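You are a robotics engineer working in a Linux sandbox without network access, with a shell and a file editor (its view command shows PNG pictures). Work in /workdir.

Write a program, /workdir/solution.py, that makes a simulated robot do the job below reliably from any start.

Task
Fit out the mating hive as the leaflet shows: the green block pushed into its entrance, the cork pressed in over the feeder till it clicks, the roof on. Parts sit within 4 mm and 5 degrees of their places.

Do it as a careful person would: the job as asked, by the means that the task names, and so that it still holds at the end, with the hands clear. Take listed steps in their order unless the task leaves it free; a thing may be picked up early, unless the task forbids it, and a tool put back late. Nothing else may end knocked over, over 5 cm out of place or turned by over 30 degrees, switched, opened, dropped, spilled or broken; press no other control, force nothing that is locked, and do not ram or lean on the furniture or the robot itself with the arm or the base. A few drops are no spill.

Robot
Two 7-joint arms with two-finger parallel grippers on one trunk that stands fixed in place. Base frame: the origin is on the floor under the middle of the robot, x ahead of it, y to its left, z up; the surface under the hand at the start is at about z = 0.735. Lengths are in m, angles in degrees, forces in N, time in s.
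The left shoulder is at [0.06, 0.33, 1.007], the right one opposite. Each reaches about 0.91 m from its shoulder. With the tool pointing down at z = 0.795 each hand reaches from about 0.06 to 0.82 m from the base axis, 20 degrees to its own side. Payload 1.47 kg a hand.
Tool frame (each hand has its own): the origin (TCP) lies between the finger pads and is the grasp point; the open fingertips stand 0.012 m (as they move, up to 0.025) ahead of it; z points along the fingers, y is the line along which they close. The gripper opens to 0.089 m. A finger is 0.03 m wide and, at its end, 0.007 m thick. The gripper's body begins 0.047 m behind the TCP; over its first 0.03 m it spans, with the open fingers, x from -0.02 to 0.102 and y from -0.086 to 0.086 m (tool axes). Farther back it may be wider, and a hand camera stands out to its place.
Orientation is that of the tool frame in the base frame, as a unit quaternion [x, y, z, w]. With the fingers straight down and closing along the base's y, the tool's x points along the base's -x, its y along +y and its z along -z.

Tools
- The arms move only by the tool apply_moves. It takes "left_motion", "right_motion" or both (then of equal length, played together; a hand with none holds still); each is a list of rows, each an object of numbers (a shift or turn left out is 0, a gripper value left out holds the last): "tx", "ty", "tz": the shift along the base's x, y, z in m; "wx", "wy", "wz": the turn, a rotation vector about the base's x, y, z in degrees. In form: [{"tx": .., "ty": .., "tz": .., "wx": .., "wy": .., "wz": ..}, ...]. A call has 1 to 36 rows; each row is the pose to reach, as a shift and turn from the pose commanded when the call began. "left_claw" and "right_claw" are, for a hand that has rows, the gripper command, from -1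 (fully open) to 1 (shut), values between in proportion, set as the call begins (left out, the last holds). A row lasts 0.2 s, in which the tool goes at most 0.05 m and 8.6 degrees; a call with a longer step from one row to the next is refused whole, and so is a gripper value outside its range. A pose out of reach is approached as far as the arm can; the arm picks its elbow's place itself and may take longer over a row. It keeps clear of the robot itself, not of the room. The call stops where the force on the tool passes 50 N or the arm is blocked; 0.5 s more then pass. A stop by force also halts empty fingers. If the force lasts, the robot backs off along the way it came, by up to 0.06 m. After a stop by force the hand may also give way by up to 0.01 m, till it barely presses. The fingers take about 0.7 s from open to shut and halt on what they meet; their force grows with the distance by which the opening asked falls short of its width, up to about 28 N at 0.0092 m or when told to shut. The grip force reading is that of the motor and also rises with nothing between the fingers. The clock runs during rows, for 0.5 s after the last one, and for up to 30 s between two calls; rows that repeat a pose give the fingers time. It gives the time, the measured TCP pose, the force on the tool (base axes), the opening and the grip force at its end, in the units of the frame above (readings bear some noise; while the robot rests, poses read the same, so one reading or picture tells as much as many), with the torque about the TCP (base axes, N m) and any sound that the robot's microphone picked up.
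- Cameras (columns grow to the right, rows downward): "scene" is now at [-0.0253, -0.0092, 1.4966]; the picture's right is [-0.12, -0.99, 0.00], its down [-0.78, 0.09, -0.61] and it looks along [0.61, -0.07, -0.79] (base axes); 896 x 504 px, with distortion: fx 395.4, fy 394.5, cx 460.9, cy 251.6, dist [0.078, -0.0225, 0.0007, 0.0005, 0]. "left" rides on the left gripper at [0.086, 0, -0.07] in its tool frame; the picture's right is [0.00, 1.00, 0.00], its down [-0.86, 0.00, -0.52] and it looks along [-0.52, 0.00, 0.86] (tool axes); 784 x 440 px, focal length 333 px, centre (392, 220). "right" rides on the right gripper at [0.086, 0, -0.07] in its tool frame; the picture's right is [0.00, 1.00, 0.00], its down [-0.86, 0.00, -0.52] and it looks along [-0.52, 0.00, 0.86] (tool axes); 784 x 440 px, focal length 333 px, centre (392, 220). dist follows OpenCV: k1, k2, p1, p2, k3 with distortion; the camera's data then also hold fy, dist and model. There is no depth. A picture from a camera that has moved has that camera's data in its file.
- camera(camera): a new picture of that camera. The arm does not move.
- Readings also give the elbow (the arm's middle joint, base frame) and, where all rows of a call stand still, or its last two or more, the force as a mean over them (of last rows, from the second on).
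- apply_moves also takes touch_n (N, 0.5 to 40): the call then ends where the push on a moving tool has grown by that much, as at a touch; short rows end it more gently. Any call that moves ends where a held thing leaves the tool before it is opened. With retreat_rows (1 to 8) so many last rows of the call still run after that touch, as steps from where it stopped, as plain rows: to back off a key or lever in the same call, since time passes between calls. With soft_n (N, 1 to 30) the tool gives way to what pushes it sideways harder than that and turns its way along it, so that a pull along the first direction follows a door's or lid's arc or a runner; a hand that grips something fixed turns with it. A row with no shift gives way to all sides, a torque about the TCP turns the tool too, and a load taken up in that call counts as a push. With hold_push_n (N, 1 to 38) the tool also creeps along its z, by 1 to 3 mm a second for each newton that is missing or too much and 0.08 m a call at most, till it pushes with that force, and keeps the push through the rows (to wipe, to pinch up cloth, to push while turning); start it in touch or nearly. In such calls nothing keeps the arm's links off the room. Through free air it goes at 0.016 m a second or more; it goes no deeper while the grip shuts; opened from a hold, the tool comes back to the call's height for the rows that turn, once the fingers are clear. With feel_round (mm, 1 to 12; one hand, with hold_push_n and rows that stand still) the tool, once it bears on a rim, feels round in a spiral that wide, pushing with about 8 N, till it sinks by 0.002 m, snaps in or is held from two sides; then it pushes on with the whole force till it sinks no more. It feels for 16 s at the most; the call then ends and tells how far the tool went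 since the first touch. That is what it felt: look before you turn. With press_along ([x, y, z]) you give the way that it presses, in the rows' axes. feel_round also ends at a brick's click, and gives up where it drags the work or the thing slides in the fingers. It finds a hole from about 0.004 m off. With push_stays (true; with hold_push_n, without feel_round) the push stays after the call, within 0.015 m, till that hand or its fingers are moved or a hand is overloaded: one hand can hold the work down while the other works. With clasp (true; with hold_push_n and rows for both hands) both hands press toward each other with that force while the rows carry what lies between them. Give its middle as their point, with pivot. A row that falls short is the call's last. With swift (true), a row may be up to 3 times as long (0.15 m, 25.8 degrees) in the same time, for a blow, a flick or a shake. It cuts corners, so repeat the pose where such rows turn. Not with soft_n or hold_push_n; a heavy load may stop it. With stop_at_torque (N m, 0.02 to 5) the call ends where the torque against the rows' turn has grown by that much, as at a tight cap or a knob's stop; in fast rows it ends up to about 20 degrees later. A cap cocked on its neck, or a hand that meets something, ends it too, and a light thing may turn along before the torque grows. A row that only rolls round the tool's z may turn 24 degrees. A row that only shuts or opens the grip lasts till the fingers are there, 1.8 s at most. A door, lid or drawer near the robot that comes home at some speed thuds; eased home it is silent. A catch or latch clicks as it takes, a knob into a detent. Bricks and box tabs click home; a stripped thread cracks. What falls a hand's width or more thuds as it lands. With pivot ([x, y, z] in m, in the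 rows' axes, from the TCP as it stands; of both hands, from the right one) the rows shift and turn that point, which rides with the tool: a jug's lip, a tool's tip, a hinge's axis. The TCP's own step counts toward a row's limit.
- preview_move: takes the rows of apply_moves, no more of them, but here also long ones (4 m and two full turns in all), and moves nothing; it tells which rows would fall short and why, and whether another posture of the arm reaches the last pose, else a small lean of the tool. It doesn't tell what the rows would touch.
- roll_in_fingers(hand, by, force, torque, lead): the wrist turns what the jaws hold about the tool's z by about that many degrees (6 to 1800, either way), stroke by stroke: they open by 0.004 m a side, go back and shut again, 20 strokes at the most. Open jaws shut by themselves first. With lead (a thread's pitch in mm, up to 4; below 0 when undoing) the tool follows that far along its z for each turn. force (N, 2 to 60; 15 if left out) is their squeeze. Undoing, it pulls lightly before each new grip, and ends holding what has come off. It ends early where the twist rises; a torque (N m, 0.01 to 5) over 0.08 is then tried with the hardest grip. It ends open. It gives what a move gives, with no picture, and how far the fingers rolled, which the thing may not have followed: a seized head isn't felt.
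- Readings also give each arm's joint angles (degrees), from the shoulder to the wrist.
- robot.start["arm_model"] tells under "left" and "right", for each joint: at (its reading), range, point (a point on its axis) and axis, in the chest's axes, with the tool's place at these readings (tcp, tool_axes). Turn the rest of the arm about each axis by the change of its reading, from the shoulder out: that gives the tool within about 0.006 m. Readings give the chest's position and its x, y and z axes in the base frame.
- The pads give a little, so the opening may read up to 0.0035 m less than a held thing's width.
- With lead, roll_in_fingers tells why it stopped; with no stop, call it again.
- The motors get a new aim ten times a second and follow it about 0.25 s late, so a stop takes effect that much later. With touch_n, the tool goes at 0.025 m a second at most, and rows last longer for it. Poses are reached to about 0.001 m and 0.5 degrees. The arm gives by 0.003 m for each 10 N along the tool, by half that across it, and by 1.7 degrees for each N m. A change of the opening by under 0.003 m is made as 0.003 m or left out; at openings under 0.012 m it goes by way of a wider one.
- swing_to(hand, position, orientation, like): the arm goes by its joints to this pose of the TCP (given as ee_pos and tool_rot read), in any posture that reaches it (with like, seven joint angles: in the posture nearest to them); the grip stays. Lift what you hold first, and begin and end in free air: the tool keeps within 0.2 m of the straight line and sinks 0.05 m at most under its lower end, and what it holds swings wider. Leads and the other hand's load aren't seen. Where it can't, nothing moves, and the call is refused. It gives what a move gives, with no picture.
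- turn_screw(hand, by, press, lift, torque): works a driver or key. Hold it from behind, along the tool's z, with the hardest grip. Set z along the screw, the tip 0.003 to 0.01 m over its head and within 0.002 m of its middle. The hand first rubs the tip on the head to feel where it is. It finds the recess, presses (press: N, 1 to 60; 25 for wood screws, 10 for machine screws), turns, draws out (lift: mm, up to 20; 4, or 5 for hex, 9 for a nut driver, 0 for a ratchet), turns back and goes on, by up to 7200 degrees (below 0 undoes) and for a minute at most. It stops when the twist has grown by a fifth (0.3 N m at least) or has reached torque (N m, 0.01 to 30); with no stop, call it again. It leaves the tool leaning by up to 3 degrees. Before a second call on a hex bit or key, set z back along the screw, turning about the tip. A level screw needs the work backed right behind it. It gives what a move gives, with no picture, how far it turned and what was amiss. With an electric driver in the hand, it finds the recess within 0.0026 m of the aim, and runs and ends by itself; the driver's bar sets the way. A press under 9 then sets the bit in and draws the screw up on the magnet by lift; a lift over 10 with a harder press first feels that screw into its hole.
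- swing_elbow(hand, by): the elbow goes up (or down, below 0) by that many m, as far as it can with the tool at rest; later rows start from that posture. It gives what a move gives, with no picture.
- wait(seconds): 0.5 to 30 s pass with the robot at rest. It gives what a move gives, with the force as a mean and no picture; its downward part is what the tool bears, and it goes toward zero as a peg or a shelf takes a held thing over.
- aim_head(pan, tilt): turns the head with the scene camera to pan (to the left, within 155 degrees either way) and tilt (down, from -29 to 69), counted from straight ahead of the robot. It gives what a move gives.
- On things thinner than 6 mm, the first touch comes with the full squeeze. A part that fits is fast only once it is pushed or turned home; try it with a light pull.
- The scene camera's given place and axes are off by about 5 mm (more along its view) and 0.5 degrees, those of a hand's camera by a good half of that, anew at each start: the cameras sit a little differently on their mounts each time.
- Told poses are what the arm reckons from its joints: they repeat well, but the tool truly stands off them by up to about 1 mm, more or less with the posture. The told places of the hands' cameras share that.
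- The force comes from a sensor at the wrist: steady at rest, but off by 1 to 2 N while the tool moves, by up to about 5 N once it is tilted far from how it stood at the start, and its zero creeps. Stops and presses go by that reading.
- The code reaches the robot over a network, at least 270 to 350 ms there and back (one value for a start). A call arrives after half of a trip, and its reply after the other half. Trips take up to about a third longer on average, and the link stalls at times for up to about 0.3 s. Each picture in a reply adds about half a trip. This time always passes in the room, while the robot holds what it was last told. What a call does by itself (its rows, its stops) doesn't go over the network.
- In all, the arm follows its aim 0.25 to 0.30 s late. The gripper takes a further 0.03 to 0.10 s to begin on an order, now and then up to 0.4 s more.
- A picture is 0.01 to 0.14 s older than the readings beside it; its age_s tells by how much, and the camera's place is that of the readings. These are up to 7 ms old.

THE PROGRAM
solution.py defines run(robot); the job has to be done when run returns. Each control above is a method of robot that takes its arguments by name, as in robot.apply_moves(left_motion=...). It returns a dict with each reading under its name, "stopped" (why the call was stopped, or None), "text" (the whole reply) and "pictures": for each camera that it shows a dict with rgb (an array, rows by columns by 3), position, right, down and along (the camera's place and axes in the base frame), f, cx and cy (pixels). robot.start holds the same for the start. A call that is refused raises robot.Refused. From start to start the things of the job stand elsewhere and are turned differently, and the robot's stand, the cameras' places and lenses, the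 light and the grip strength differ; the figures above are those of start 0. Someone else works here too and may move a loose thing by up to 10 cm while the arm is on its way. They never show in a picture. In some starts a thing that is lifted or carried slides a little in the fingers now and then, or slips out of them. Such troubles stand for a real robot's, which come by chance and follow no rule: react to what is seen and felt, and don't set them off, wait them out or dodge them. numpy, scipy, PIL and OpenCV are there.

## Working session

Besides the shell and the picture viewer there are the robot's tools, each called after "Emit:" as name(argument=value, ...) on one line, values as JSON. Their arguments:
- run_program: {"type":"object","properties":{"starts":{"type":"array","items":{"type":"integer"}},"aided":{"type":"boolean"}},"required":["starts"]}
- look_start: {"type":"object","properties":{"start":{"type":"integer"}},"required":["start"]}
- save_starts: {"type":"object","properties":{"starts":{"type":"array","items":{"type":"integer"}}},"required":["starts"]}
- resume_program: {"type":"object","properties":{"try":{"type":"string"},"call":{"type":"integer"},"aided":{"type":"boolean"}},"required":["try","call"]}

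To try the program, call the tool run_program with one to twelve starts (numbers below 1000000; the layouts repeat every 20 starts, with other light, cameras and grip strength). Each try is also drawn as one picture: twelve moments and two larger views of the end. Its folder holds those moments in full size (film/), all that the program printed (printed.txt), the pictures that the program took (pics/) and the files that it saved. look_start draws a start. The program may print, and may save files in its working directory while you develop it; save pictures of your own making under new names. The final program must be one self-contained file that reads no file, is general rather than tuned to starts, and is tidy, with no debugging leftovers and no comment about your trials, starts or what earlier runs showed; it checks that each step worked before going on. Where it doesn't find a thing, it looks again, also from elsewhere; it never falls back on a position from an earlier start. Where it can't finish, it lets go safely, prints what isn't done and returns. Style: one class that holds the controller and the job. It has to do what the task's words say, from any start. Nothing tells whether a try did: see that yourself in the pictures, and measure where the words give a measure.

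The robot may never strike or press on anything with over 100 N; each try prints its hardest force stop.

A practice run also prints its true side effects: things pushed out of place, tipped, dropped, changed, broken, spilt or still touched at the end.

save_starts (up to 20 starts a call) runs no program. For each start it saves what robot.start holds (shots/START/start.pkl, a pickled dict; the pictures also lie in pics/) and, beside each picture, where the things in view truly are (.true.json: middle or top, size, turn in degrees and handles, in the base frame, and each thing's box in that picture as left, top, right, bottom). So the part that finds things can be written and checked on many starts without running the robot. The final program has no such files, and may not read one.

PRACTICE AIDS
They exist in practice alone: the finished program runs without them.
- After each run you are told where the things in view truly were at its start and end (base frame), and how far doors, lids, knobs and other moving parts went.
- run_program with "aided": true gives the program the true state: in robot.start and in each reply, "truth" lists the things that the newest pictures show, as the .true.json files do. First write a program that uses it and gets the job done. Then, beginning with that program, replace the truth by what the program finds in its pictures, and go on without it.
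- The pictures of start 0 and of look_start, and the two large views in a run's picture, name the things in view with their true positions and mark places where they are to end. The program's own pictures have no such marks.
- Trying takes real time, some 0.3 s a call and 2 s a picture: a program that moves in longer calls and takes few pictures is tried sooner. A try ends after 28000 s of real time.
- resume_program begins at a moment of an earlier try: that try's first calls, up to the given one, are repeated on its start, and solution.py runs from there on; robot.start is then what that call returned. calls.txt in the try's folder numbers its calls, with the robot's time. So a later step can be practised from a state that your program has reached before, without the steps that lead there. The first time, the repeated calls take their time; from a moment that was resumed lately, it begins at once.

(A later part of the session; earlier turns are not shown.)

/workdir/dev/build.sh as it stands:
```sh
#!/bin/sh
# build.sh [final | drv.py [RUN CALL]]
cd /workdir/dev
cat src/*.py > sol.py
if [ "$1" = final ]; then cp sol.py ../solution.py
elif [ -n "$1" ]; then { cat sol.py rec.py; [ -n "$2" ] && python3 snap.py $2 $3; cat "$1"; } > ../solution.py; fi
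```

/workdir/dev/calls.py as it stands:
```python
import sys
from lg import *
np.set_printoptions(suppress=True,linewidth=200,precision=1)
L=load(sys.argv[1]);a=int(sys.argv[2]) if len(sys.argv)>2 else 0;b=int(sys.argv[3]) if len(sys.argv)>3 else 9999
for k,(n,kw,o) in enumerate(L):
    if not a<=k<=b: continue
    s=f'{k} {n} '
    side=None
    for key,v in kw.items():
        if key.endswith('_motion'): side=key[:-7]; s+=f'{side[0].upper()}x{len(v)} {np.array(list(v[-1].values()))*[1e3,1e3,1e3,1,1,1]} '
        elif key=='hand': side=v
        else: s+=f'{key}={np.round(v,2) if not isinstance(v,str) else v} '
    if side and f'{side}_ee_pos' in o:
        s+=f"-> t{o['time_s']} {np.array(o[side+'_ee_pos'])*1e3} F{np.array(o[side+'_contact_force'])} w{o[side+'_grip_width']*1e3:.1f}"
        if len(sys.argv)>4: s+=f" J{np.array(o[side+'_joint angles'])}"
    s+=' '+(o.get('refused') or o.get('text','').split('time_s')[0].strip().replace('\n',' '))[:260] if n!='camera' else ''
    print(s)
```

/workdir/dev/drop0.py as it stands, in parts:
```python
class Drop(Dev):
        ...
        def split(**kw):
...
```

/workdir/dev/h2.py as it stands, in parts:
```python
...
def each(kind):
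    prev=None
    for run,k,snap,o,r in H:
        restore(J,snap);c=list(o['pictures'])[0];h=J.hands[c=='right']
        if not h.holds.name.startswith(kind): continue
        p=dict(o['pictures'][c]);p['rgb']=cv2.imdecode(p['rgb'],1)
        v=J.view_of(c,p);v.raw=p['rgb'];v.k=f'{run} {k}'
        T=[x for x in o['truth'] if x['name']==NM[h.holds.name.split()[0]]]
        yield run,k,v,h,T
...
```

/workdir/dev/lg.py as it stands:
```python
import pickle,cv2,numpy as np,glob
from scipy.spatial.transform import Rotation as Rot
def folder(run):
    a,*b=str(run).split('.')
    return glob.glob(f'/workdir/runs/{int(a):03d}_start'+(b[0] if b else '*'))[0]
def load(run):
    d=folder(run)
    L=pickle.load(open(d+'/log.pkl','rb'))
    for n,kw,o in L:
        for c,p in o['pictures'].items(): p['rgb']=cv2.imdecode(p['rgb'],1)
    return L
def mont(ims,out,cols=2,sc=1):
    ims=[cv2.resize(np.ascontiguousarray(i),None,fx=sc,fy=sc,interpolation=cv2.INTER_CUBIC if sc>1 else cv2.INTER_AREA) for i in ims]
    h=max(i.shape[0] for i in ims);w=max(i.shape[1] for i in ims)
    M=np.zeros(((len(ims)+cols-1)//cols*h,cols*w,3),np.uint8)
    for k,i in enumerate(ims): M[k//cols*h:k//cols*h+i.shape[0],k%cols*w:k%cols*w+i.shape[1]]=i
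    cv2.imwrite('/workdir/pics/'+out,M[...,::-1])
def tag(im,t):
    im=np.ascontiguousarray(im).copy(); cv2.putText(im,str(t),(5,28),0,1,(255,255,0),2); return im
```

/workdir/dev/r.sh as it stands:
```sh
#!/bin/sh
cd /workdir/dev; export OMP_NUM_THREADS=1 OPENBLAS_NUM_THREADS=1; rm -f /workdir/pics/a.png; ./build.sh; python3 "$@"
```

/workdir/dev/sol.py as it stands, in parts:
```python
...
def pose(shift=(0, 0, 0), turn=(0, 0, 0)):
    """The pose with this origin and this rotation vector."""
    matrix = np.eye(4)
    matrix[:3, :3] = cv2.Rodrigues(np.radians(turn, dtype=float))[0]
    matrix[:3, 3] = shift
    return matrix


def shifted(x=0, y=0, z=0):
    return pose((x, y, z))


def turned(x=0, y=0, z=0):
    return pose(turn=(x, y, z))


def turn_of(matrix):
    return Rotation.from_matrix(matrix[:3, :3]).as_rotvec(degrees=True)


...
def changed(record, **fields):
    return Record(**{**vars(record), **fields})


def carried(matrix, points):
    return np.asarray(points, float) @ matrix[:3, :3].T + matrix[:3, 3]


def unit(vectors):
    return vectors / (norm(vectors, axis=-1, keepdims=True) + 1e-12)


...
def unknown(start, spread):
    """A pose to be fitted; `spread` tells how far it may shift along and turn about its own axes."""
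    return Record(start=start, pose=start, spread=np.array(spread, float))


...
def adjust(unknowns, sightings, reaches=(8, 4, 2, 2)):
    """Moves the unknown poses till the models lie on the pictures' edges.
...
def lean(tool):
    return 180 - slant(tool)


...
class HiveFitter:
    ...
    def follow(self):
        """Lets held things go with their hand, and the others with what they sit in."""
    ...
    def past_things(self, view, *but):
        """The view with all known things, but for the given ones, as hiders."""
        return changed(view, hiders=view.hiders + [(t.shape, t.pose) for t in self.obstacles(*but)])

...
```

```bash
cd /workdir/dev; python3 calls.py 21.21 303 336; grep -n "" ../runs/021_start21/dev.txt | sed -n 141,215p | cut -c1-150 | grep -v "obs rack\|survey"
```

```text
303 camera camera=right 
304 apply_moves Rx1 [ 0.   0.   3.7  0.   0.  -0. ] -> t800.7 [ 509.4 -227.5  993.7] F[ 0.   0.1 -0.3] w16.0 
305 apply_moves Rx1 [ 0.6  1.  -0.5  0.1  0.6 -0.2] -> t801.9 [ 510.6 -226.5  993.6] F[ 0.1  0.4 -0.6] w16.0 
306 apply_moves touch_n=4.0 Rx18 [ -0.   -0.  -89.1  -0.   -0.    0. ] -> t806.4 [ 510.5 -226.7  903.7] F[ 0.2  0.  -0.3] w16.0 
307 camera camera=right 
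308 apply_moves touch_n=6 Rx12 [ -1.5   0.1 -11.6   0.    0.1   0.2] -> t810.9 [ 509.  -226.8  892.3] F[ 0.4  0.2 -0.3] w16.0 
309 apply_moves touch_n=3.5 Rx8 [  0.    0.  -26.2  -0.   -0.   -0. ] -> t812.6 [ 508.7 -226.7  886.2] F[-0.2 -0.4 -0.3] w16.0 
310 apply_moves Rx6 [  0.    0.  106.3  -0.   -0.   -0. ] -> t814.9 [ 508.8 -226.3  992.9] F[ 0.2  0.3 -0.4] w16.0 
311 apply_moves Rx1 [ 0.  0.  0. -0. -0. -0.] -> t816.0 [ 509.  -226.1  992.7] F[ 0.1  0.2 -0.5] w16.0 
312 camera camera=right 
313 apply_moves Rx1 [ 0.   0.   2.6 -0.  -0.  -0. ] -> t818.4 [ 508.8 -226.3  995.6] F[ 0.1  0.  -0.4] w16.0 
314 apply_moves Rx1 [ 0.6  0.1 -0.6 -0.1 -0.8 -0.1] -> t819.5 [ 509.7 -226.3  994.3] F[ 0.1 -0.3 -0.3] w16.0 
315 apply_moves touch_n=4.0 Rx18 [ -0.   -0.  -89.1   0.   -0.   -0. ] -> t824.2 [ 509.3 -226.4  905.1] F[ 0.3 -0.2 -0.2] w16.0 
316 camera camera=right 
317 apply_moves touch_n=6 Rx12 [ -2.1   0.1 -10.5  -0.   -0.3   0.3] -> t828.7 [ 507.1 -226.2  894.9] F[1.1 0.  0. ] w16.0 
318 apply_moves touch_n=3.5 Rx8 [  0.    0.  -26.2   0.    0.    0. ] -> t830.7 [ 508.  -226.7  885.3] F[-0.1 -0.4 -0.4] w16.0 
319 apply_moves Rx6 [  0.    0.  109.4   0.    0.    0. ] -> t832.9 [ 507.  -226.5  994.8] F[ 0.1  0.3 -0.2] w16.0 
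320 apply_moves Rx1 [0. 0. 0. 0. 0. 0.] -> t834.0 [ 507.  -226.4  994.4] F[ 0.1  0.2 -0.2] w16.0 
321 camera camera=right 
322 apply_moves Rx1 [ 0.9  0.1 -0.2  0.  -0.1 -0.1] -> t836.3 [ 508.2 -226.6  994.5] F[ 0.2  0.1 -0.3] w16.0 
323 apply_moves touch_n=4.0 Rx18 [ -0.   -0.  -89.1   0.    0.   -0. ] -> t840.9 [ 508.2 -226.4  905.4] F[-0.1  0.1 -0.4] w16.0 
324 camera camera=right 
325 apply_moves touch_n=6 Rx13 [  1.5  -0.5 -14.7   0.    0.1  -0.1] -> t846.2 [ 509.7 -226.7  890.8] F[ 0.   0.4 -0.5] w16.0 
326 apply_moves touch_n=3.5 Rx8 [  0.    0.  -26.2  -0.   -0.   -0. ] -> t847.8 [ 510.1 -227.   885.7] F[-0.1 -0.3 -0.4] w16.0 
327 apply_moves Rx6 [  0.    0.  104.9  -0.   -0.   -0. ] -> t850.0 [ 509.1 -226.8  992. ] F[ 0.2  0.1 -0.5] w16.0 
328 apply_moves Rx1 [ 0.  0.  0. -0. -0. -0.] -> t851.1 [ 509.1 -226.7  991.5] F[ 0.3  0.1 -0.5] w16.0 
329 camera camera=right 
330 apply_moves Rx1 [ 0.   0.   4.3 -0.  -0.  -0. ] -> t853.5 [ 509.8 -227.   995.9] F[-0.3  0.4 -0.3] w16.0 
331 apply_moves Rx1 [-0.4  0.2 -0.2 -0.  -0.3  0.2] -> t854.7 [ 509.4 -226.6  995.9] F[ 0.1  0.1 -0.5] w16.0 
332 apply_moves touch_n=4.0 Rx18 [ -0.   -0.  -89.2  -0.   -0.    0. ] -> t859.3 [ 509.6 -226.2  906.5] F[ 0.1  0.  -0.2] w16.0 
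333 camera camera=right 
334 apply_moves touch_n=6 Rx12 [  2.   -0.5 -12.    0.   -0.    0.2] -> t863.9 [ 511.1 -227.   894.9] F[ 0.1  0.1 -0.4] w16.0 
335 apply_moves touch_n=3.5 Rx8 [  0.    0.  -26.2  -0.    0.    0. ] -> t865.9 [ 511.4 -227.4  884.6] F[ 0.1  0.2 -0.4] w16.0 
336 apply_moves Rx6 [  0.   0. 109.  -0.   0.   0.] -> t868.1 [ 511.1 -226.8  994.6] F[ 0.2  0.1 -0.3] w16.0 
141:   420 t1024 held [1.4 0.1 -4.9 | -0.0 0.2 0.1] w16.0 err 0.2 0.7 2.7 yaw 0.2 tilt 2
142:   422 t1032 let go at [18.1 0.4 118.5 | -0.1 -0.2 0.0] [0.5 0.3 0.7]
143:425 t1036 PLAN frame 1 : frame 1 right lean 0 cost 1.0  cpu 0
144:   427 t1038 obs frame 1 moved 1.5 0.0 sh 0.81 col 0.78 n 227 err 2.1 1.4 0.7 yaw 0.0 tilt 0
145:   430 t1045 took w16.0 [0.4 0.2 0.9]
146:   433 t1049 held [-0.5 0.1 0.1 | 0.2 0.1 0.1] w16.0 err 1.6 0.2 0.7 yaw 0.3 tilt 0
147:   433 t1049 obs hive moved 1.7 0.1 sh 0.77 col 0.84 n 817 err 1.5 0.8 0.8 yaw 0.2 tilt 0
148:   436 t1056 held [-0.5 0.1 0.9 | 0.0 -0.6 0.0] w16.0 err -0.0 0.2 -0.3 yaw 0.3 tilt 0
149:   441 t1066 held [0.1 -0.1 4.2 | -0.1 0.9 -0.1] w16.0 err 1.7 1.0 0.7 yaw -0.4 tilt 1
150:   441 t1066 obs hive moved 1.9 0.3 sh 0.78 col 0.86 n 825 err 1.4 0.9 1.1 yaw 0.4 tilt 0
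151:   445 t1074 held [0.3 -0.0 -0.4 | -0.0 0.2 0.0] w16.0 err 2.4 1.1 0.9 yaw -0.4 tilt 0
152:   447 t1082 let go at [18.4 0.2 116.3 | 0.1 -0.1 0.5] [0.2 0.2 0.6]
153:   452 t1089 inspect [18.5 -0.1 115.8 | -0.1 0.0 0.4] err 1.9 0.5 0.3 yaw -0.2 tilt 0 | hive err 1.3 1.2 0.5 yaw 0.4 tilt 0
154:452 t1089 PLAN frame 2 : frame 2 right lean 15 cost 1.3  cpu 0
155:   454 t1094 obs frame 2 moved 0.5 0.0 sh 0.95 col 0.80 n 116 err 2.3 1.0 1.0 yaw 0.0 tilt 0
156:   457 t1101 took w16.0 [0.6 0.5 0.6]
157:   460 t1106 held [-2.0 0.2 6.5 | -0.1 -1.2 0.1] w16.0 err -0.1 0.5 -1.6 yaw -0.4 tilt 1
158:   460 t1106 obs hive moved 0.6 0.1 sh 0.72 col 0.77 n 751 err 1.7 1.0 1.0 yaw 0.3 tilt 0
159:   464 t1115 held [0.3 -0.1 -1.7 | -0.0 -0.6 0.1] w16.0 err -1.3 0.6 0.2 yaw -0.4 tilt 1
160:   466 t1122 let go at [-15.8 0.9 116.1 | 0.2 -0.2 0.1] [0.1 0.6 0.8]
161:   471 t1129 inspect [-15.7 0.6 115.7 | -0.1 0.2 0.1] err 1.0 0.8 0.6 yaw -0.4 tilt 0 | hive err 1.8 1.4 0.8 yaw -0.5 tilt 0
162:471 t1129 PLAN frame 3 : frame 3 left lean 15 cost 1.2  cpu 0
163:   474 t1140 obs frame 3 moved 1.2 0.1 sh 0.81 col 0.68 n 100 err 2.7 0.4 1.1 yaw 0.1 tilt 0
164:   477 t1147 took w16.0 [-0.5  0.7  0.3]
165:   480 t1153 held [0.0 0.1 -1.0 | 0.0 -0.6 -0.0] w16.0 err 1.4 -1.0 1.5 yaw -0.1 tilt 0
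166:   480 t1153 obs hive moved 1.9 0.1 sh 0.72 col 0.63 n 791 err 0.2 0.4 0.6 yaw -0.5 tilt 0
167:   483 t1160 held [-0.1 -0.0 0.2 | 0.0 -0.0 -0.0] w16.0 err 2.2 -0.2 1.7 yaw -0.0 tilt 1
168:   488 t1170 held [-0.1 0.0 -0.5 | -0.0 -0.6 0.1] w16.0 err 1.6 -0.1 1.4 yaw -0.0 tilt 1
169:   488 t1170 obs hive moved 0.6 0.3 sh 0.75 col 0.71 n 834 err 0.1 0.6 0.7 yaw -0.2 tilt 0
170:   491 t1177 held [-0.1 -0.0 0.4 | 0.0 -0.0 -0.0] w16.0 err 1.5 0.1 1.7 yaw 0.5 tilt 0
171:   496 t1188 held [-0.0 0.0 -0.2 | -0.0 -0.2 0.0] w16.0 err 1.2 0.1 2.0 yaw 0.4 tilt 0
172:   496 t1188 obs hive moved 1.5 0.0 sh 0.70 col 0.62 n 753 err 0.2 0.5 0.5 yaw -0.1 tilt 0
173:   499 t1196 held [-0.0 -0.0 0.2 | 0.0 0.0 -0.0] w16.0 err 1.8 -0.3 1.9 yaw 0.4 tilt 0
174:   504 t1207 held [0.1 -0.0 -0.1 | -0.0 0.1 0.0] w16.0 err 1.3 -0.0 1.2 yaw 0.4 tilt 0
175:   504 t1207 obs hive moved 2.8 0.3 sh 0.70 col 0.65 n 771 err 0.2 0.7 0.5 yaw 0.2 tilt 0
176:   507 t1214 held [-0.8 0.0 4.2 | 0.0 0.8 -0.1] w16.0 err 3.1 -0.7 4.1 yaw 0.4 tilt 1
177:   509 t1223 let go at [-48.3 -0.7 119.3 | 0.1 -0.1 -0.5] [-0.5  0.9  1. ]
178:   514 t1229 inspect [-48.4 -1.0 116.1 | 0.2 0.3 -0.7] err -0.8 0.2 0.5 yaw -0.2 tilt 0 | hive err -0.6 0.6 0.4 yaw 0.5 tilt 0
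179:514 t1229 PLAN frame 4 : frame 4 left lean 0 cost 2.9  cpu 0
180:   517 t1241 obs frame 4 moved 1.3 0.1 sh 0.85 col 0.89 n 104 err 2.7 0.2 1.1 yaw 0.1 tilt 0
181:   520 t1248 took w16.0 [-0.3  0.4  0.1]
182:   523 t1254 held [0.6 -0.0 1.4 | 0.0 -2.3 -0.1] w16.0 err 1.1 0.1 0.3 yaw 0.1 tilt 0
183:   523 t1254 obs hive moved 0.3 0.1 sh 0.72 col 0.65 n 860 err -0.5 0.5 0.6 yaw 0.5 tilt 0
184:   527 t1263 held [0.4 0.1 -1.2 | -0.0 0.8 -0.1] w16.0 err 2.7 -0.3 1.1 yaw 0.1 tilt 2
185:   531 t1270 held [-0.4 -0.1 1.1 | -0.0 -1.1 0.1] w16.0 err 1.5 0.1 0.3 yaw -0.1 tilt 1
186:   531 t1270 obs hive moved 0.3 0.0 sh 0.74 col 0.60 n 852 err -0.3 0.5 0.6 yaw 0.5 tilt 0
187:   535 t1279 held [0.4 0.1 -1.0 | -0.0 0.7 -0.1] w16.0 err 1.8 -0.3 0.7 yaw 0.0 tilt 2
188:   539 t1287 held [-0.3 -0.1 1.0 | 0.0 -0.8 0.0] w16.0 err 1.0 -0.2 0.4 yaw 0.0 tilt 1
189:   539 t1287 obs hive moved 0.2 0.0 sh 0.73 col 0.57 n 841 err -0.3 0.6 0.7 yaw 0.5 tilt 0
190:   543 t1296 held [0.4 0.1 -1.1 | -0.0 0.7 -0.0] w16.0 err 2.0 0.0 0.7 yaw 0.1 tilt 2
191:   548 t1306 held [-0.4 -0.1 1.0 | -0.0 -0.7 0.0] w16.0 err 0.7 0.0 0.1 yaw -0.1 tilt 1
192:   548 t1306 obs hive moved 3.2 0.6 sh 0.72 col 0.61 n 824 err 0.2 -0.2 0.7 yaw 0.0 tilt 0
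193:   552 t1315 held [-0.6 -0.0 0.0 | 0.0 0.3 -0.1] w16.0 err 1.0 0.4 -0.1 yaw 0.5 tilt 1
194:!! SETBACK 554 the frame 4 doesn't go into its place
196:561 t1336 PLAN frame 4 : frame 4 left lean 2 cost 0.3 to [532.1 119.4 849.8 | 0.1 0.0 -90.0] cpu 0
197:   564 t1347 held [0.5 -0.0 0.1 | -0.1 -0.3 0.1] w16.0 err 1.5 0.3 -0.2 yaw -0.3 tilt 1
199:   567 t1355 held [0.3 0.1 -0.7 | -0.0 0.5 0.1] w16.0 err 1.9 0.1 0.8 yaw 0.1 tilt 2
200:   569 t1360 let go at [-323.7 -8.5 114.3 | -0.5 -0.6 4.7] [-0.4  0.  -0.1]
201:572 t1365 PLAN frame 4 : frame 4 left lean 0 cost 3.4  cpu 0
202:   574 t1367 obs frame 4 moved 3.0 0.4 sh 0.98 col 0.94 n 118 err 0.2 0.2 0.5 yaw -0.4 tilt 0
203:   577 t1373 took w16.0 [0.1 2.3 0.2]
204:   HEARD 579 thud
205:   STOP 579 stopped in row 11 (left hand): the held thing left the tool; the commanded pose is now the measured one
206:!! SETBACK 579 the frame 4 slipped out of the fingers
207:   597 t1435 PIN frame 4 [601.3  34.6 785. ] [643.9 28.4 747.6 | -145.4 10.8 -103.2] slant 109 err -0.3 -0.1 -0.5 yaw 0.0 tilt 109 cpu 10
209:!! SETBACK 597 there is no room to fit the frame 4
211:!! SETBACK 608 there is no room to fit the frame 4
213:!! SETBACK 619 there is no room to fit the frame 4
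215:!! SETBACK 630 there is no room to fit the frame 4
```

```bash
cd /workdir/dev; cat a2.py; ./r.sh a2.py 21.21 21.36 20.24 20.36 20.22 | cut -c1-170
```

```text
from rs import *
import sys,glob
for run in sys.argv[1:]:
    L,S,J=data(run)
    for k,(n,kw,o) in enumerate(L):
        if kw.get('touch_n')==3.5 and k in S:
            restore(J,S[k]);h=J.hands['right_motion' in kw];p=h.holds
            if p is None or J.hive.pose is None: continue
            P=inv(J.hive.pose)@p.pose
            if abs(P[0,3])<110 and abs(P[1,3])<20 and P[2,3]-p.seats[0][2,3]>2.5:
                print(run,k,p.name,'lean %.0f'%lean(h.grip.tool),P[:3,3]-p.seats[0][:3,3],turn_of(P))
21.21 102 excluder lean 0 [-0.77 -0.38 96.89] [-0.3  -0.29  0.29]
21.21 114 excluder lean 0 [-1.01  1.04 98.97] [-0.07 -0.15  0.15]
21.21 120 excluder lean 0 [-0.25  1.04 99.02] [-0.06 -0.31  0.46]
21.21 289 feeder lean 0 [-1.16 -0.97  4.37] [-0.33  0.17  0.6 ]
21.21 309 frame 1 lean 15 [-0.72  0.04 14.88] [-0.08 -0.18  0.13]
21.21 318 frame 1 lean 15 [-0.58  0.94 11.72] [-0.06 -0.28  0.28]
21.21 326 frame 1 lean 15 [-0.73  0.54 16.21] [-0.39 -0.3   0.28]
21.21 335 frame 1 lean 15 [-0.58  0.34 12.21] [-0.27 -0.35  0.37]
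21.21 438 frame 1 lean 0 [-0.88  0.27 12.61] [-0.21 -0.15  0.32]
21.21 485 frame 3 lean 15 [ 0.24  0.13 24.38] [-0.18 -0.4  -0.46]
21.21 493 frame 3 lean 15 [ 0.42 -1.08 25.07] [-0.04  0.01 -0.54]
21.21 501 frame 3 lean 15 [ 0.34 -0.3  13.94] [-0.16  0.04 -0.56]
21.21 545 frame 4 lean 0 [ 0.33  0.13 14.6 ] [-0.77 -0.37 -0.48]
21.21 554 frame 4 lean 0 [ 0.73  0.73 12.03] [-0.77 -0.24 -0.52]
21.36 74 excluder lean 0 [ -0.23   0.67 101.66] [   0.1    -0.1  -179.86]
21.36 80 excluder lean 0 [ -0.18   0.37 101.96] [   0.21   -0.24 -179.94]
21.36 86 excluder lean 0 [ 0.57  0.2  87.43] [ -0.33  -0.25 179.92]
21.36 109 feeder lean 8 [ 0.61 -0.28  4.76] [-0.11 -0.19 -0.31]
20.24 47 excluder lean 0 [ 0.16 -0.2   5.68] [ 0.08 -0.02 -0.18]
20.24 65 feeder lean 0 [ 0.55 -0.45  5.11] [-0.08 -0.16  0.01]
20.24 102 frame 2 lean 15 [ 0.2  -0.35 24.22] [ 0.22  0.02 -0.14]
20.24 110 frame 2 lean 15 [ 0.2  -0.5  24.46] [ 0.05 -0.02 -0.21]
20.24 118 frame 2 lean 15 [-0.28  1.25 20.54] [ 0.44 -0.11 -0.31]
20.24 126 frame 2 lean 15 [-0.35 -1.33 23.49] [-0.01 -0.06 -0.38]
20.24 204 board lean 0 [ 0.28 -1.09  7.39] [ 0.17  0.05 -0.41]
20.36 93 excluder lean 0 [ -0.03  -0.27 102.61] [  0.24   0.87 179.91]
20.36 99 excluder lean 0 [ -0.1   -0.36 104.84] [ -0.16   0.64 179.91]
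20.36 105 excluder lean 0 [0.27 1.1  5.36] [ -0.28   0.81 179.9 ]
20.36 123 feeder lean 8 [0.44 0.61 5.49] [   0.25    0.01 -179.99]
20.36 143 frame 1 lean 0 [ 0.43 -1.29 21.91] [  0.18   0.81 179.75]
20.36 151 frame 1 lean 0 [ 0.41 -1.36 22.47] [  0.27   0.9  179.79]
20.36 231 board lean 0 [-1.29  0.35  5.46] [-0.24  0.21  0.13]
20.36 237 board lean 0 [-1.88  0.64  6.82] [-0.2   0.61  0.04]
20.36 243 board lean 0 [-0.6   1.92  7.62] [-0.23  0.15  0.04]
20.22 87 excluder lean 10 [0.29 0.03 5.3 ] [  -0.22    0.25 -179.72]
20.22 104 feeder lean 0 [0.75 0.3  4.9 ] [ 0.39 -0.21  0.38]
20.22 158 frame 2 lean 40 [ 0.07 -0.52 23.59] [   0.22    0.55 -179.64]
20.22 166 frame 2 lean 40 [ 0.73 -0.8  25.79] [   0.46    0.48 -179.59]
20.22 267 board lean 0 [0.25 1.01 6.51] [-0.05 -0.15  0.05]
```

```bash
cd /workdir/dev; cat e4.py | head -50; cat snap.py; grep -n "PLAN\|took\|held" ../runs/021_start24/dev.txt | cut -c1-120; grep -n "" ../runs/021_start36/dev.txt | sed -n '/board/,$p' | cut -c1-170 | head -40
```

```text
def run(robot):
    global _R
    np.set_printoptions(suppress=True, linewidth=170,precision=1)
    _R=robot=Rec(robot)
    J=HiveFitter(robot);restore(J,SNAP);J.take_in(robot.start)
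    h=J.hands[0]
    rest = shifted(330, 530 * h.out, 1080) @ turned(z=180) @ DOWN
    print(J.reply['left_joint angles'],J.reply['left_elbow'],J.reply['time_s'])
    print(J.swing(h,rest),J.reply['left_joint angles'],J.reply['left_elbow'],J.reply['time_s'],J.reply['text'][:200])
    o=robot.preview_move(left_motion=[dict(tx=-0.028,ty=-0.626,tz=-0.15,wx=0,wy=0,wz=0),dict(tx=-0.028,ty=-0.7,tz=-0.15,wx=30,wy=30,wz=0),dict(tx=0.7,ty=-0.3,tz=-0.15,wx=0,wy=0,wz=0)])
    print({k:v for k,v in o.items() if k!='pictures'})
import sys,glob,pickle,base64,zlib
from lg import folder
print('SNAP =',base64.b64encode(zlib.compress(pickle.load(open(folder(sys.argv[1])+'/snaps.pkl','rb'))[int(sys.argv[2])])))
2:14 t32 PLAN block : block left lean 16 cost 2.9  cpu 1
4:   20 t80 took w57.9 [ 0.   0.2 -0.1]
5:   23 t88 held [0.7 -0.2 -2.0 | 0.1 2.5 0.0] w57.9 err -1.5 0.6 0.7 yaw 0.2 tilt 0
7:   26 t96 held [0.6 -0.3 0.7 | 0.1 -1.4 -0.0] w57.9 err -2.2 0.1 0.8 yaw -0.2 tilt 2
10:34 t110 PLAN excluder : excluder right lean 0 cost 0.4  cpu 0
12:   41 t131 took w3.9 [-0.3  0.1  0. ]
13:   44 t136 held [1.5 -0.1 0.5 | -0.1 -0.1 0.1] w3.9 err -0.1 -1.1 -0.8 yaw -0.2 tilt 0
17:52 t158 PLAN feeder : feeder right lean 0 cost 0.8  cpu 0
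19:   57 t172 took w9.9 [-0.3  0.1 -0.2]
20:   61 t181 held [0.5 0.1 -0.0 | -0.1 -0.3 -0.0] w9.9 err -0.0 -1.1 -1.2 yaw 0.3 tilt 0
24:70 t201 PLAN frame 1 : frame 1 right lean 0 cost 0.8  cpu 0
26:   75 t212 took w15.9 [ 0.   0.2 -0.3]
27:   78 t217 held [3.0 0.0 0.4 | -0.1 -1.8 0.0] w15.9 err 1.5 -0.9 -1.0 yaw 0.2 tilt 0
29:   82 t226 held [-0.5 0.0 -0.8 | 0.0 0.3 -0.0] w15.9 err 1.3 -1.5 0.9 yaw 0.2 tilt 2
32:89 t239 PLAN frame 2 : frame 2 right lean 15 cost 1.0  cpu 0
34:   94 t249 took w15.9 [ 0.1  0.2 -0.3]
35:   97 t254 held [0.0 0.0 -0.2 | 0.0 -0.0 0.0] w15.9 err 1.0 -1.7 0.3 yaw -0.0 tilt 0
37:   100 t261 held [0.0 0.0 0.0 | 0.0 0.1 -0.0] w15.9 err 0.3 -1.4 -0.2 yaw 0.0 tilt 0
40:107 t274 PLAN frame 3 : frame 3 right lean 15 cost 1.0  cpu 0
42:   112 t286 took w15.9 [ 0.3 -0.1 -0.5]
43:   115 t290 held [-0.1 0.0 0.4 | 0.0 0.2 0.0] w15.9 err 1.0 -1.7 0.2 yaw 0.4 tilt 0
45:   118 t298 held [0.1 -0.0 -0.0 | 0.0 0.0 -0.0] w15.9 err 0.3 -1.1 -0.2 yaw 0.4 tilt 0
48:125 t311 PLAN frame 4 : frame 4 left lean 0 cost 2.6 to [580.2 17.1 849.1 | -0.0 0.0 -90.1] cpu 1
50:   131 t330 took w15.9 [-0.2 -0.1  0.4]
51:   134 t334 held [-0.5 0.1 0.7 | 0.2 -0.0 0.1] w15.9 err -0.9 0.4 -0.2 yaw -0.4 tilt 0
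53:   137 t340 held [0.6 -0.0 -0.7 | -0.0 0.3 -0.0] w15.9 err 0.7 0.6 0.1 yaw -0.4 tilt 0
55:142 t349 PLAN frame 4 : frame 4 right lean 0 cost 2.0  cpu 0
57:   148 t364 took w15.9 [ 0.3 -0.4 -0.4]
58:   151 t368 held [-0.7 -0.1 0.7 | -0.3 0.1 -0.0] w15.9 err -0.2 -0.7 0.0 yaw -0.0 tilt 0
60:   154 t375 held [0.2 -0.0 0.0 | 0.0 -0.1 -0.0] w15.9 err -0.4 -1.5 -0.4 yaw 0.1 tilt 0
63:161 t390 PLAN board : board right lean 0 cost 0.7  cpu 0
65:   166 t407 took w18.0 [-0.2 -0.3  0.6]
66:   169 t411 held [-1.0 0.0 -0.0 | -0.1 0.1 0.0] w18.0 err 0.2 -1.5 -0.9 yaw 0.1 tilt 0
70:177 t429 PLAN cork : cork right lean 0 cost 0.8  cpu 1
72:   182 t446 took w30.0 [ 0.1 -0.2 -0.2]
73:   185 t452 held [-0.2 -0.0 0.0 | 0.0 0.3 -0.0] w30.0 err 0.5 -1.1 -0.2 yaw 1.0 tilt 0
78:201 t482 PLAN roof : roof right lean 0 cost 0.6  cpu 0
80:   206 t493 took w18.0 [ 0.3 -0.1  0.2]
81:   209 t500 held [-0.2 0.1 -0.6 | 0.1 -0.0 0.0] w18.0 err -0.2 -1.0 -0.1 yaw 0.3 tilt 0
1:14 t34 survey cpu 39 hive err 0.2 1.5 0.4 yaw 0.2 tilt 0; rack no truth; leaflet err -19.3 -1.4 1.5 yaw -0.1 tilt 0; block err -1.8 -0.5 -0.0 yaw -0.2 tilt 0; feeder er
2:14 t34 PLAN block : hive right lean 0 cost 0.2 to [577.3 -183.5 735.3 | -0.0 -0.0 152.2] cpu 18
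3:   16 t67 obs hive moved 1.0 0.1 sh 0.78 col 0.93 n 489 err 0.8 1.2 1.1 yaw 0.2 tilt 0
4:   19 t74 took w16.1 [-0.6  0.5  0.3]
5:   20 t76 let go at [-0.0 0.0 0.0 | -0.0 0.0 -0.0] [-0.5  0.5  0.5]
6:   25 t84 obs hive moved 1.2 0.2 sh 0.83 col 0.88 n 588 err 0.7 1.1 0.5 yaw -0.5 tilt 0
7:25 t84 PLAN block : block left lean 30 cost 10.4 to [422.1 -25.4 735.0 | 0.0 0.0 90.0] cpu 1
8:   29 t98 obs block moved 0.8 0.8 sh 0.99 col 0.97 n 76 err -1.1 -0.9 -0.2 yaw 0.6 tilt 0
9:   32 t110 took w38.1 [-0.3  0.6  0.4]
10:   35 t116 held [-2.9 0.1 3.1 | 0.0 -1.1 -0.1] w38.1 err -1.3 0.9 -5.2 yaw -0.0 tilt 0
11:   39 t128 let go at [210.7 -70.4 -4.1 | -0.0 -0.2 -62.5] [-0.2  0.1  0.5]
12:42 t133 PLAN block : block right lean 12 cost 4.6  cpu 1
13:   45 t143 obs block moved 1.9 0.1 sh 0.88 col 0.98 n 129 err 0.0 0.7 -0.0 yaw 0.1 tilt 0
14:   48 t154 took w58.1 [-0.3  0.1  0.2]
15:   51 t160 held [-0.1 0.2 0.6 | 0.0 -0.2 -0.1] w58.1 err 0.8 -0.0 -0.6 yaw -0.4 tilt 0
16:   51 t160 obs hive moved 0.4 0.2 sh 0.84 col 0.94 n 545 err 1.0 1.3 0.7 yaw -0.3 tilt 0
17:   54 t168 held [0.4 0.1 -0.4 | 0.0 0.0 -0.1] w58.1 err 0.7 1.1 0.0 yaw -0.4 tilt 0
18:   57 t176 let go at [-34.7 -70.3 12.0 | -0.1 0.0 0.1] [0.3 1.3 0.1]
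19:   62 t183 inspect [-34.3 -70.6 12.2 | -0.0 0.0 0.0] err 0.0 0.1 0.6 yaw 0.6 tilt 0 | hive err 0.4 1.0 0.5 yaw 0.6 tilt 0
20:62 t183 PLAN excluder : excluder right lean 0 cost 0.5  cpu 0
21:   64 t186 obs excluder moved 1.3 0.3 sh 0.87 col 0.54 n 178 err -1.3 1.1 0.0 yaw 0.3 tilt 0
22:   67 t193 took w3.8 [-0.4 -0.1  0.3]
23:   70 t198 held [1.4 -0.0 1.3 | 0.2 -1.8 -0.2] w3.8 err -0.6 -1.3 -2.5 yaw -0.2 tilt 1
24:   70 t198 obs hive moved 0.5 0.0 sh 0.87 col 0.88 n 864 err 0.2 1.2 0.0 yaw 0.6 tilt 0
25:   77 t211 held [-0.0 -0.0 0.0 | -0.0 0.0 -0.0] w3.8 err -0.8 -1.0 -2.2 yaw -0.3 tilt 2
26:   77 t211 obs hive moved 1.5 0.0 sh 0.85 col 0.90 n 861 err 0.0 1.2 0.2 yaw 0.6 tilt 0
27:   83 t222 held [-0.0 0.1 -0.0 | 0.1 0.0 0.1] w3.8 err -0.4 -0.9 -1.7 yaw 0.5 tilt 2
28:   83 t222 obs hive moved 1.4 0.0 sh 0.87 col 0.90 n 880 err 0.2 1.0 0.4 yaw 0.6 tilt 0
29:   89 t234 held [1.0 -0.0 -1.8 | -0.3 1.4 0.0] w3.8 err 0.4 0.1 0.1 yaw 0.6 tilt 2
30:   89 t234 obs hive moved 2.5 1.4 sh 0.85 col 0.88 n 862 err 0.3 0.9 0.4 yaw 0.1 tilt 0
31:   92 t249 let go at [45.3 0.2 114.4 | -0.0 -0.0 -180.0] [-0.3  0.   0.6]
32:   97 t257 inspect [44.4 0.5 114.1 | -0.2 -0.1 -179.5] err 0.3 0.2 -0.1 yaw 0.1 tilt 0 | hive err 1.0 1.2 0.3 yaw -0.3 tilt 0
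33:97 t257 PLAN feeder : feeder left lean 8 cost 1.4  cpu 0
34:   100 t266 obs feeder moved 0.6 0.1 sh 0.91 col 0.94 n 297 err -1.1 -0.8 -0.6 yaw -0.3 tilt 0
35:   103 t274 took w10.1 [ 0.3  0.1 -0.1]
36:   106 t280 held [-0.2 -0.2 0.0 | -0.1 -0.3 -0.0] w10.1 err -0.9 -0.3 -0.5 yaw 0.3 tilt 0
37:   106 t280 obs hive moved 2.1 0.1 sh 0.65 col 0.87 n 339 err -0.6 0.2 -0.3 yaw -0.4 tilt 0
38:   110 t293 let go at [76.4 -0.4 11.7 | -0.0 -0.2 -0.3] [0.  0.1 0.2]
39:   115 t300 inspect [75.9 0.1 11.2 | 0.0 -0.2 -0.3] err -1.2 -0.3 -1.1 yaw 0.3 tilt 0 | hive err -1.4 -0.1 -0.3 yaw -0.4 tilt 0
40:115 t300 PLAN frame 1 : frame 1 right lean 0 cost 3.7  cpu 0
```

```bash
cd /workdir/dev; grep -n "" ../runs/021_start36/dev.txt | sed -n '/PLAN board/,$p' | cut -c1-170 | grep -v survey | head -36; head -1 ../runs/021_start36/dev.txt; cat heldset.py
```

```text
72:193 t494 PLAN board : board right lean 0 cost 0.6  cpu 0
73:   197 t508 obs board moved 1.1 0.0 sh 0.97 col 0.99 n 269 err 0.1 1.0 -0.1 yaw -0.1 tilt 0
74:!! SETBACK 200 the fingers met something on their way to the board
76:212 t540 PLAN board : board right lean 0 cost 0.6  cpu 0
77:   214 t552 obs board moved 2.9 0.0 sh 0.57 col 0.85 n 157 err -0.0 -37.2 -0.1 yaw -0.3 tilt 0
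78:   217 t562 took w17.8 [-0.6  0.2  0.6]
79:   220 t569 held [0.1 -0.0 0.1 | 0.0 -0.0 -0.2] w17.8 err -32.2 19.4 -0.3 yaw 0.2 tilt 0
80:   220 t569 obs hive moved 2.8 0.0 sh 0.58 col 0.68 n 340 err -0.5 1.2 0.1 yaw -0.0 tilt 0
81:   223 t580 let go at [-0.3 0.7 120.7 | 0.1 0.5 -0.1] [-0.5  0.2  0.8]
82:   228 t587 inspect [-4.0 0.6 120.6 | 3.7 0.3 179.8] err -26.7 16.7 -1.8 yaw 179.7 tilt 3 | hive err 0.5 0.2 0.5 yaw -0.1 tilt 0
83:!! SETBACK 228 the board doesn't sit right
84:   245 t655 PIN board [ 607.7 -202.2  785. ] None cpu 7
85:   262 t735 PIN board [ 606.3 -204.9  785. ] None cpu 6
86:   279 t810 PIN board [ 605.9 -207.4  785. ] [607.3 -203.2 857.6 | -3.1 1.5 149.7] slant 3 err 0.9 1.1 -0.4 yaw -0.3 tilt 3 cpu 16
88:279 t810 PLAN board : board right lean 0 cost 0.6  cpu 0
89:   283 t835 obs board moved 0.9 0.1 sh 0.92 col 0.99 n 251 err -0.0 1.0 -0.4 yaw -0.2 tilt 3
90:   286 t841 took w17.8 [-0.2  0.7  0.3]
91:   289 t845 held [-0.8 -0.0 -0.3 | 0.4 -0.0 -0.1] w17.8 err -0.1 1.5 0.5 yaw -0.3 tilt 1
92:   289 t845 obs hive moved 3.2 0.2 sh 0.54 col 0.68 n 315 err -0.2 0.9 0.1 yaw -0.3 tilt 0
93:   292 t856 let go at [-0.2 -0.7 117.9 | -0.2 0.1 0.1] [ 0.1 -0.1  1.1]
94:   297 t862 inspect [0.7 0.7 117.5 | 0.1 -0.3 0.1] err 0.1 1.0 -0.2 yaw -0.2 tilt 0 | hive err 0.0 0.5 0.3 yaw -0.3 tilt 0
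95:297 t862 PLAN cork : cork right lean 0 cost 1.1  cpu 0
96:   301 t875 obs cork moved 2.1 0.4 sh 0.92 col 0.95 n 71 err 0.3 0.6 -0.1 yaw -7.1 tilt 0
97:   304 t886 took w29.7 [-0.2  0.3  0.2]
98:   308 t896 held [0.5 -0.1 1.1 | 0.0 0.3 0.0] w29.7 err 0.6 1.1 -0.1 yaw -8.3 tilt 0
99:   308 t896 obs hive moved 0.3 0.0 sh 0.86 col 0.95 n 234 err 0.2 0.8 0.3 yaw -0.2 tilt 0
100:   311 t903 let go at [78.0 0.0 119.4 | 0.1 0.0 19.9] [-0.3  0.1  0.7]
101:   316 t909 inspect [77.8 0.4 118.2 | 0.0 -0.3 20.1] err -0.0 1.3 -1.3 yaw -8.2 tilt 0 | hive err 0.3 0.8 0.4 yaw -0.2 tilt 0
102:   HEARD 323 snap
103:324 t925 PLAN roof : roof right lean 0 cost 0.5  cpu 0
104:   327 t932 obs roof moved 0.8 0.1 sh 0.98 col 0.97 n 213 err -0.1 0.8 0.3 yaw 0.4 tilt 0
105:   330 t941 took w17.8 [-0.5  0.8  0.4]
106:   333 t947 held [-0.1 0.2 -0.0 | 0.1 -0.0 0.1] w17.8 err -0.3 0.9 0.5 yaw -0.4 tilt 0
107:   333 t947 obs hive moved 1.0 0.2 sh 0.74 col 0.89 n 170 err 0.1 1.2 0.5 yaw -0.4 tilt 0
108:   336 t956 let go at [-0.6 -0.2 112.3 | 0.3 0.3 -0.0] [-0.3  0.4 -2.1]
109:   341 t962 inspect [0.1 -1.4 112.0 | -0.0 -0.1 0.1] err -0.1 1.2 0.5 yaw -0.3 tilt 0 | hive err 0.1 1.2 0.5 yaw -0.4 tilt 0
14 t34 survey cpu 39 hive err 0.2 1.5 0.4 yaw 0.2 tilt 0; rack no truth; leaflet err -19.3 -1.4 1.5 yaw -0.1 tilt 0; block err -1.8 -0.5 -0.0 yaw -0.2 tilt 0; feeder err -1.1 -0.9 -0.1 yaw -0.3 tilt 0; board err -0.9 0.6 -0.1 yaw -0.1 tilt 0; cork err -1.8 -0.1 -0.0 yaw 4.7 tilt 0; roof err 0.6 0.7 -0.5 yaw 0.4 tilt 0
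from rs import *
import sys,copy
out=[]
for run in ['14.%d'%i for i in (0,1,2,3,4,6,8,15,16)]+['12.11','12.12']:
  L,S,J=data(run);last=None
  for k in range(15,len(L)-1):
    if L[k][0]!='camera' or 'scene' in L[k][2]['pictures']: continue
    J,v=at(run,k);h=v.hand
    if not h.holds or J.ground is None: last=None;continue
    if last==h.holds.name: continue
    last=h.holds.name
    k0=next(i for i in range(len(L)) if v.cam in L[i][2]['pictures']);v.cast=colour_cast(make_view(L[k0][2]['pictures'][v.cam]),735)
    P=tp(v);t=h.holds;names=[n for n in P if n[:5]==t.name[:5]]
    c=carried(t.pose,t.shape.middle);e=min((c-carried(P[n],t.shape.middle) for n in names),key=norm) if names else np.full(3,np.nan)
    out.append(dict(run=run,k=k,name=t.name,view=Record(**{a:b for a,b in vars(v).items() if a not in('hand','raw','truth','rgb','hiders')}),rgb=np.clip(v.raw,0,255),tool=h.pose,grasp=h.grasp,opening=h.opening,err=e))
pickle.dump(out,open('held.pkl','wb'));print(len(out))
```

```bash
cd /workdir/dev; cat > hs.py <<'E'
# held.pkl: first two held views of each grasp, with the grasp as taken
import pickle,glob,sys
from sol import *
out=[]
for run in sys.argv[1:]:
  for d in sorted(glob.glob(f'/workdir/runs/{int(run):03d}_*')):
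    L=pickle.load(open(d+'/log.pkl','rb'));S=pickle.load(open(d+'/snaps.pkl','rb'));taken={};cnt={}
    for k,(n,kw,o) in enumerate(L):
        if k-1 not in S: continue
        s=pickle.loads(S[k-1])
        for h in s['hands']:
            if not h['holds']: taken[h['side']]=None;cnt[h['side']]=0;continue
            if taken.get(h['side']) is None: taken[h['side']]=h['grasp']
            if kw.get('touch_n')==3.5: cnt[h['side']]=9
            if n=='camera' and kw['camera']==h['side'] and 'truth' in o and h['holds']!='hive' and cnt.get(h['side'],0)<2:
                cnt[h['side']]=cnt.get(h['side'],0)+1
                out.append((f"{int(run)}.{d.split('start')[-1]}",k,S[k-1],o,taken[h['side']]))
pickle.dump(out,open('held.pkl','wb'));print(len(out))
E
./r.sh hs.py 17 20 21
cat > h3.py <<'E'
from h2 import *
def obs(self,view,hand,starts,sp1,r1,pen,sp2,r2=(4,2),we=1):
        shape, view = hand.holds.shape, self.past_things(view, hand.holds)
        crossing = np.abs(shape.tangents @ hand.grasp[:3, 1]) > 0.7
        ends = changed(shape, points=shape.points[crossing], tangents=shape.tangents[crossing])
        plumb = turned(y=np.degrees(np.arctan2(-hand.pose[2, 0], -hand.pose[2, 2])))
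        def fitted(edges, slide, spread, reaches):
            slide = unknown(slide, np.maximum(spread, 0.01))
            chain = [inv(view.pose) @ hand.pose @ plumb, slide, inv(hand.grasp @ plumb)]
            return adjust([slide], [(view, edges, chain)], reaches)[0].share, slide.pose
        options = []
        for drop in starts:
            slide=shifted(z=drop)
            if sp1: _, slide = fitted(ends, slide, (sp1[0], 0, sp1[1], 0, sp1[2], 0), r1)
            share, slide = fitted(shape, slide, (sp2[0], 0.5, sp2[1], 0.3, sp2[2], 0.3), r2)
            options.append((share + we*fitted(ends, slide, [0] * 6, [2])[0] - abs(slide[2,3]) *pen, slide))
        hand.grasp = hand.grasp @ plumb @ inv(plumb @ max(options, key=lambda option: option[0])[1])
        self.follow()
V={'frame':[((0,5,10,-5),(1,2.5,1.5),(10,5,2),.01,(2/3,2,2/3)),
   ((0,5,10),(.3,2.5,.01),(10,5,2),.01,(.3,2,.01)),
   ((0,5,10),None,None,.01,(.1,3,.01),(8,4,2),0),
   ((0,5,10),None,None,.01,(.5,3,.01),(8,4,2),0.5),
   ((0,),None,None,.01,(.5,4,.01),(10,6,4,2),0),
   ((0,),None,None,.01,(.01,.01,.01),(2,),0)],
 'exclu':[((0,5,10,-5),(1,2.5,1.5),(10,5,2),.01,(0,0,0)),
   ((0,4,8),(.3,2.5,.01),(10,5,2),.01,(0,0,0)),
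   ((0,4,8),(.7,1.5,.01),(10,5,2),.03,(0,0,0)),
   ((0,4,8),(1,1,.01),(10,5,2),.05,(0,0,0)),
   ((0,),None,None,.01,(.01,.01,.01),(2,),0)]}[sys.argv[1]]
E=[[] for _ in V];ids=[]
for run,k,v,h,T in each(sys.argv[1]):
    if not T or h.grip.slanted: continue
    g=h.grasp;ids.append((run,k,round(lean(h.grip.tool))))
    for e,var in zip(E,V):
        h.grasp=g;obs(J,v,h,*var);t=h.holds;c=carried(t.pose,t.shape.middle)-h.offset
        x=min(T,key=lambda x:norm(np.array(x['centre'])*1000-c));d=c-np.array(x['centre'])*1000
        e.append([d@unit(h.pose[:3,0]*(1,1,0)),d[2],turn_of(inv(h.grasp)@g)[1]])
E=np.array(E)
for e in E: print(len(e),'mean',e.mean(0),'sd',e.std(0),'max',abs(e).max(0))
for j in np.flatnonzero(abs(E[:-1,:,1]).max(0)>2.5): print(ids[j],E[:,j,1],E[:,j,0])
E
sed -i 's/for run,k,snap,o,r in H:/for run,k,snap,o,g in H:/; s/        p=dict(o\[/        h.grasp=g;p=dict(o[/' h2.py; (./r.sh h3.py frame > o1.txt; ) & sleep 2; OMP_NUM_THREADS=1 python3 h3.py exclu; wait; cat o1.txt
```

```text
328
23 mean [-0.53 -1.24  0.04] sd [1.   3.04 0.58] max [2.47 8.5  1.83]
23 mean [-1.01 -2.25  0.  ] sd [0.87 2.37 0.  ] max [2.16 9.14 0.  ]
23 mean [-0.73 -1.25  0.  ] sd [0.88 1.93 0.  ] max [2.69 6.23 0.  ]
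23 mean [-0.14 -0.41  0.  ] sd [0.65 1.43 0.  ] max [1.48 4.74 0.  ]
23 mean [-1.04  0.54  0.  ] sd [0.91 2.2  0.  ] max [2.21 7.86 0.  ]
('17.14', 68, 0) [-0.62 -1.68 -3.32 -1.12 -0.98] [-0.88 -1.06 -1.74 -0.8  -1.07]
('20.21', 68, 0) [-6.77 -4.15 -2.03 -0.74 -0.14] [-0.99 -0.96 -0.02  0.66 -0.85]
('20.22', 83, 10) [ 1.98 -9.14 -1.44 -0.42 -0.06] [ 0.2  -2.13 -0.74 -0.33 -2.21]
('20.24', 44, 0) [-0.56 -3.61 -1.5  -0.42  0.04] [-0.45 -1.74 -0.81 -0.36 -1.86]
('20.26', 83, 0) [-0.76 -3.22 -3.12  0.84  5.61] [-0.31 -0.87 -0.74  0.86 -1.01]
('20.30', 59, 0) [-0.41 -2.97 -1.5  -0.53 -0.21] [-0.08 -1.   -0.4  -0.16 -1.11]
('20.31', 87, 0) [-1.4  -4.52 -4.08 -0.44  0.35] [-0.71 -1.26 -1.06  0.51 -1.29]
('20.36', 89, 0) [-8.5  -0.99 -0.98 -0.86 -0.96] [-2.13 -1.74 -1.74 -1.48 -1.74]
('20.38', 73, 0) [-0.18 -2.85 -0.99 -0.07  0.26] [ 0.56 -0.57  0.25  0.64 -0.68]
('21.20', 52, 10) [2.01 3.52 1.95 1.42 1.14] [1.12 1.48 1.09 0.95 1.65]
('21.21', 98, 0) [-6.96 -3.71 -6.23 -1.09 -0.42] [-1.87 -1.65 -2.69 -0.33 -1.75]
('21.21', 237, 18) [ 3.6  -0.61  3.64  3.76  3.79] [ 0.61 -0.13  0.21  0.25 -0.2 ]
('21.21', 270, 18) [ 0.6  -3.71  0.65  0.79  0.83] [1.14 0.24 0.67 0.72 0.14]
('21.23', 43, 0) [-6.94 -3.75 -2.17 -1.2  -0.66] [-2.22 -1.8  -1.07 -0.6  -1.9 ]
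('21.24', 44, 0) [-0.65 -3.86 -1.82 -0.56 -0.2 ] [-0.15 -1.48 -0.57 -0.07 -1.6 ]
('21.36', 70, 0) [-1.71 -0.82 -0.8  -4.74 -0.43] [-2.47 -2.16 -2.12 -1.36 -2.16]
163 mean [ 0.13  0.08 -0.05] sd [0.82 0.95 0.42] max [4.   3.22 2.27]
163 mean [ 0.21  0.05 -0.  ] sd [0.84 0.88 0.  ] max [3.86 3.05 0.  ]
163 mean [ 0.34  0.08 -0.  ] sd [0.9  0.87 0.  ] max [3.96 2.67 0.  ]
163 mean [0.17 0.04 0.  ] sd [0.81 0.8  0.  ] max [4.15 2.61 0.  ]
163 mean [0.17 0.28 0.  ] sd [0.81 0.86 0.  ] max [3.66 2.58 0.  ]
163 mean [0.35 0.61 0.  ] sd [0.9  1.47 0.  ] max [3.97 7.07 0.  ]
('17.8', 279, 30) [ 3.11  0.33 -0.86  0.04  0.83  1.86] [-1.03  0.66  0.95  0.49  0.44  0.95]
('20.20', 88, 15) [-3.22 -3.05  0.6   0.52  1.52  0.57] [0.76 0.73 0.87 0.82 0.86 0.89]
('20.22', 122, 30) [ 2.04  0.23 -0.92  1.44  2.58 -0.35] [-1.13 -0.44 -0.56 -0.92 -1.09 -0.58]
('21.21', 307, 15) [ 2.42  2.68  2.14 -0.58  2.01  3.65] [1.02 1.14 1.41 0.98 1.11 1.42]
('21.21', 464, 15) [2.17 2.45 2.67 2.61 2.53 5.07] [0.34 0.56 0.63 0.57 0.56 0.64]
```

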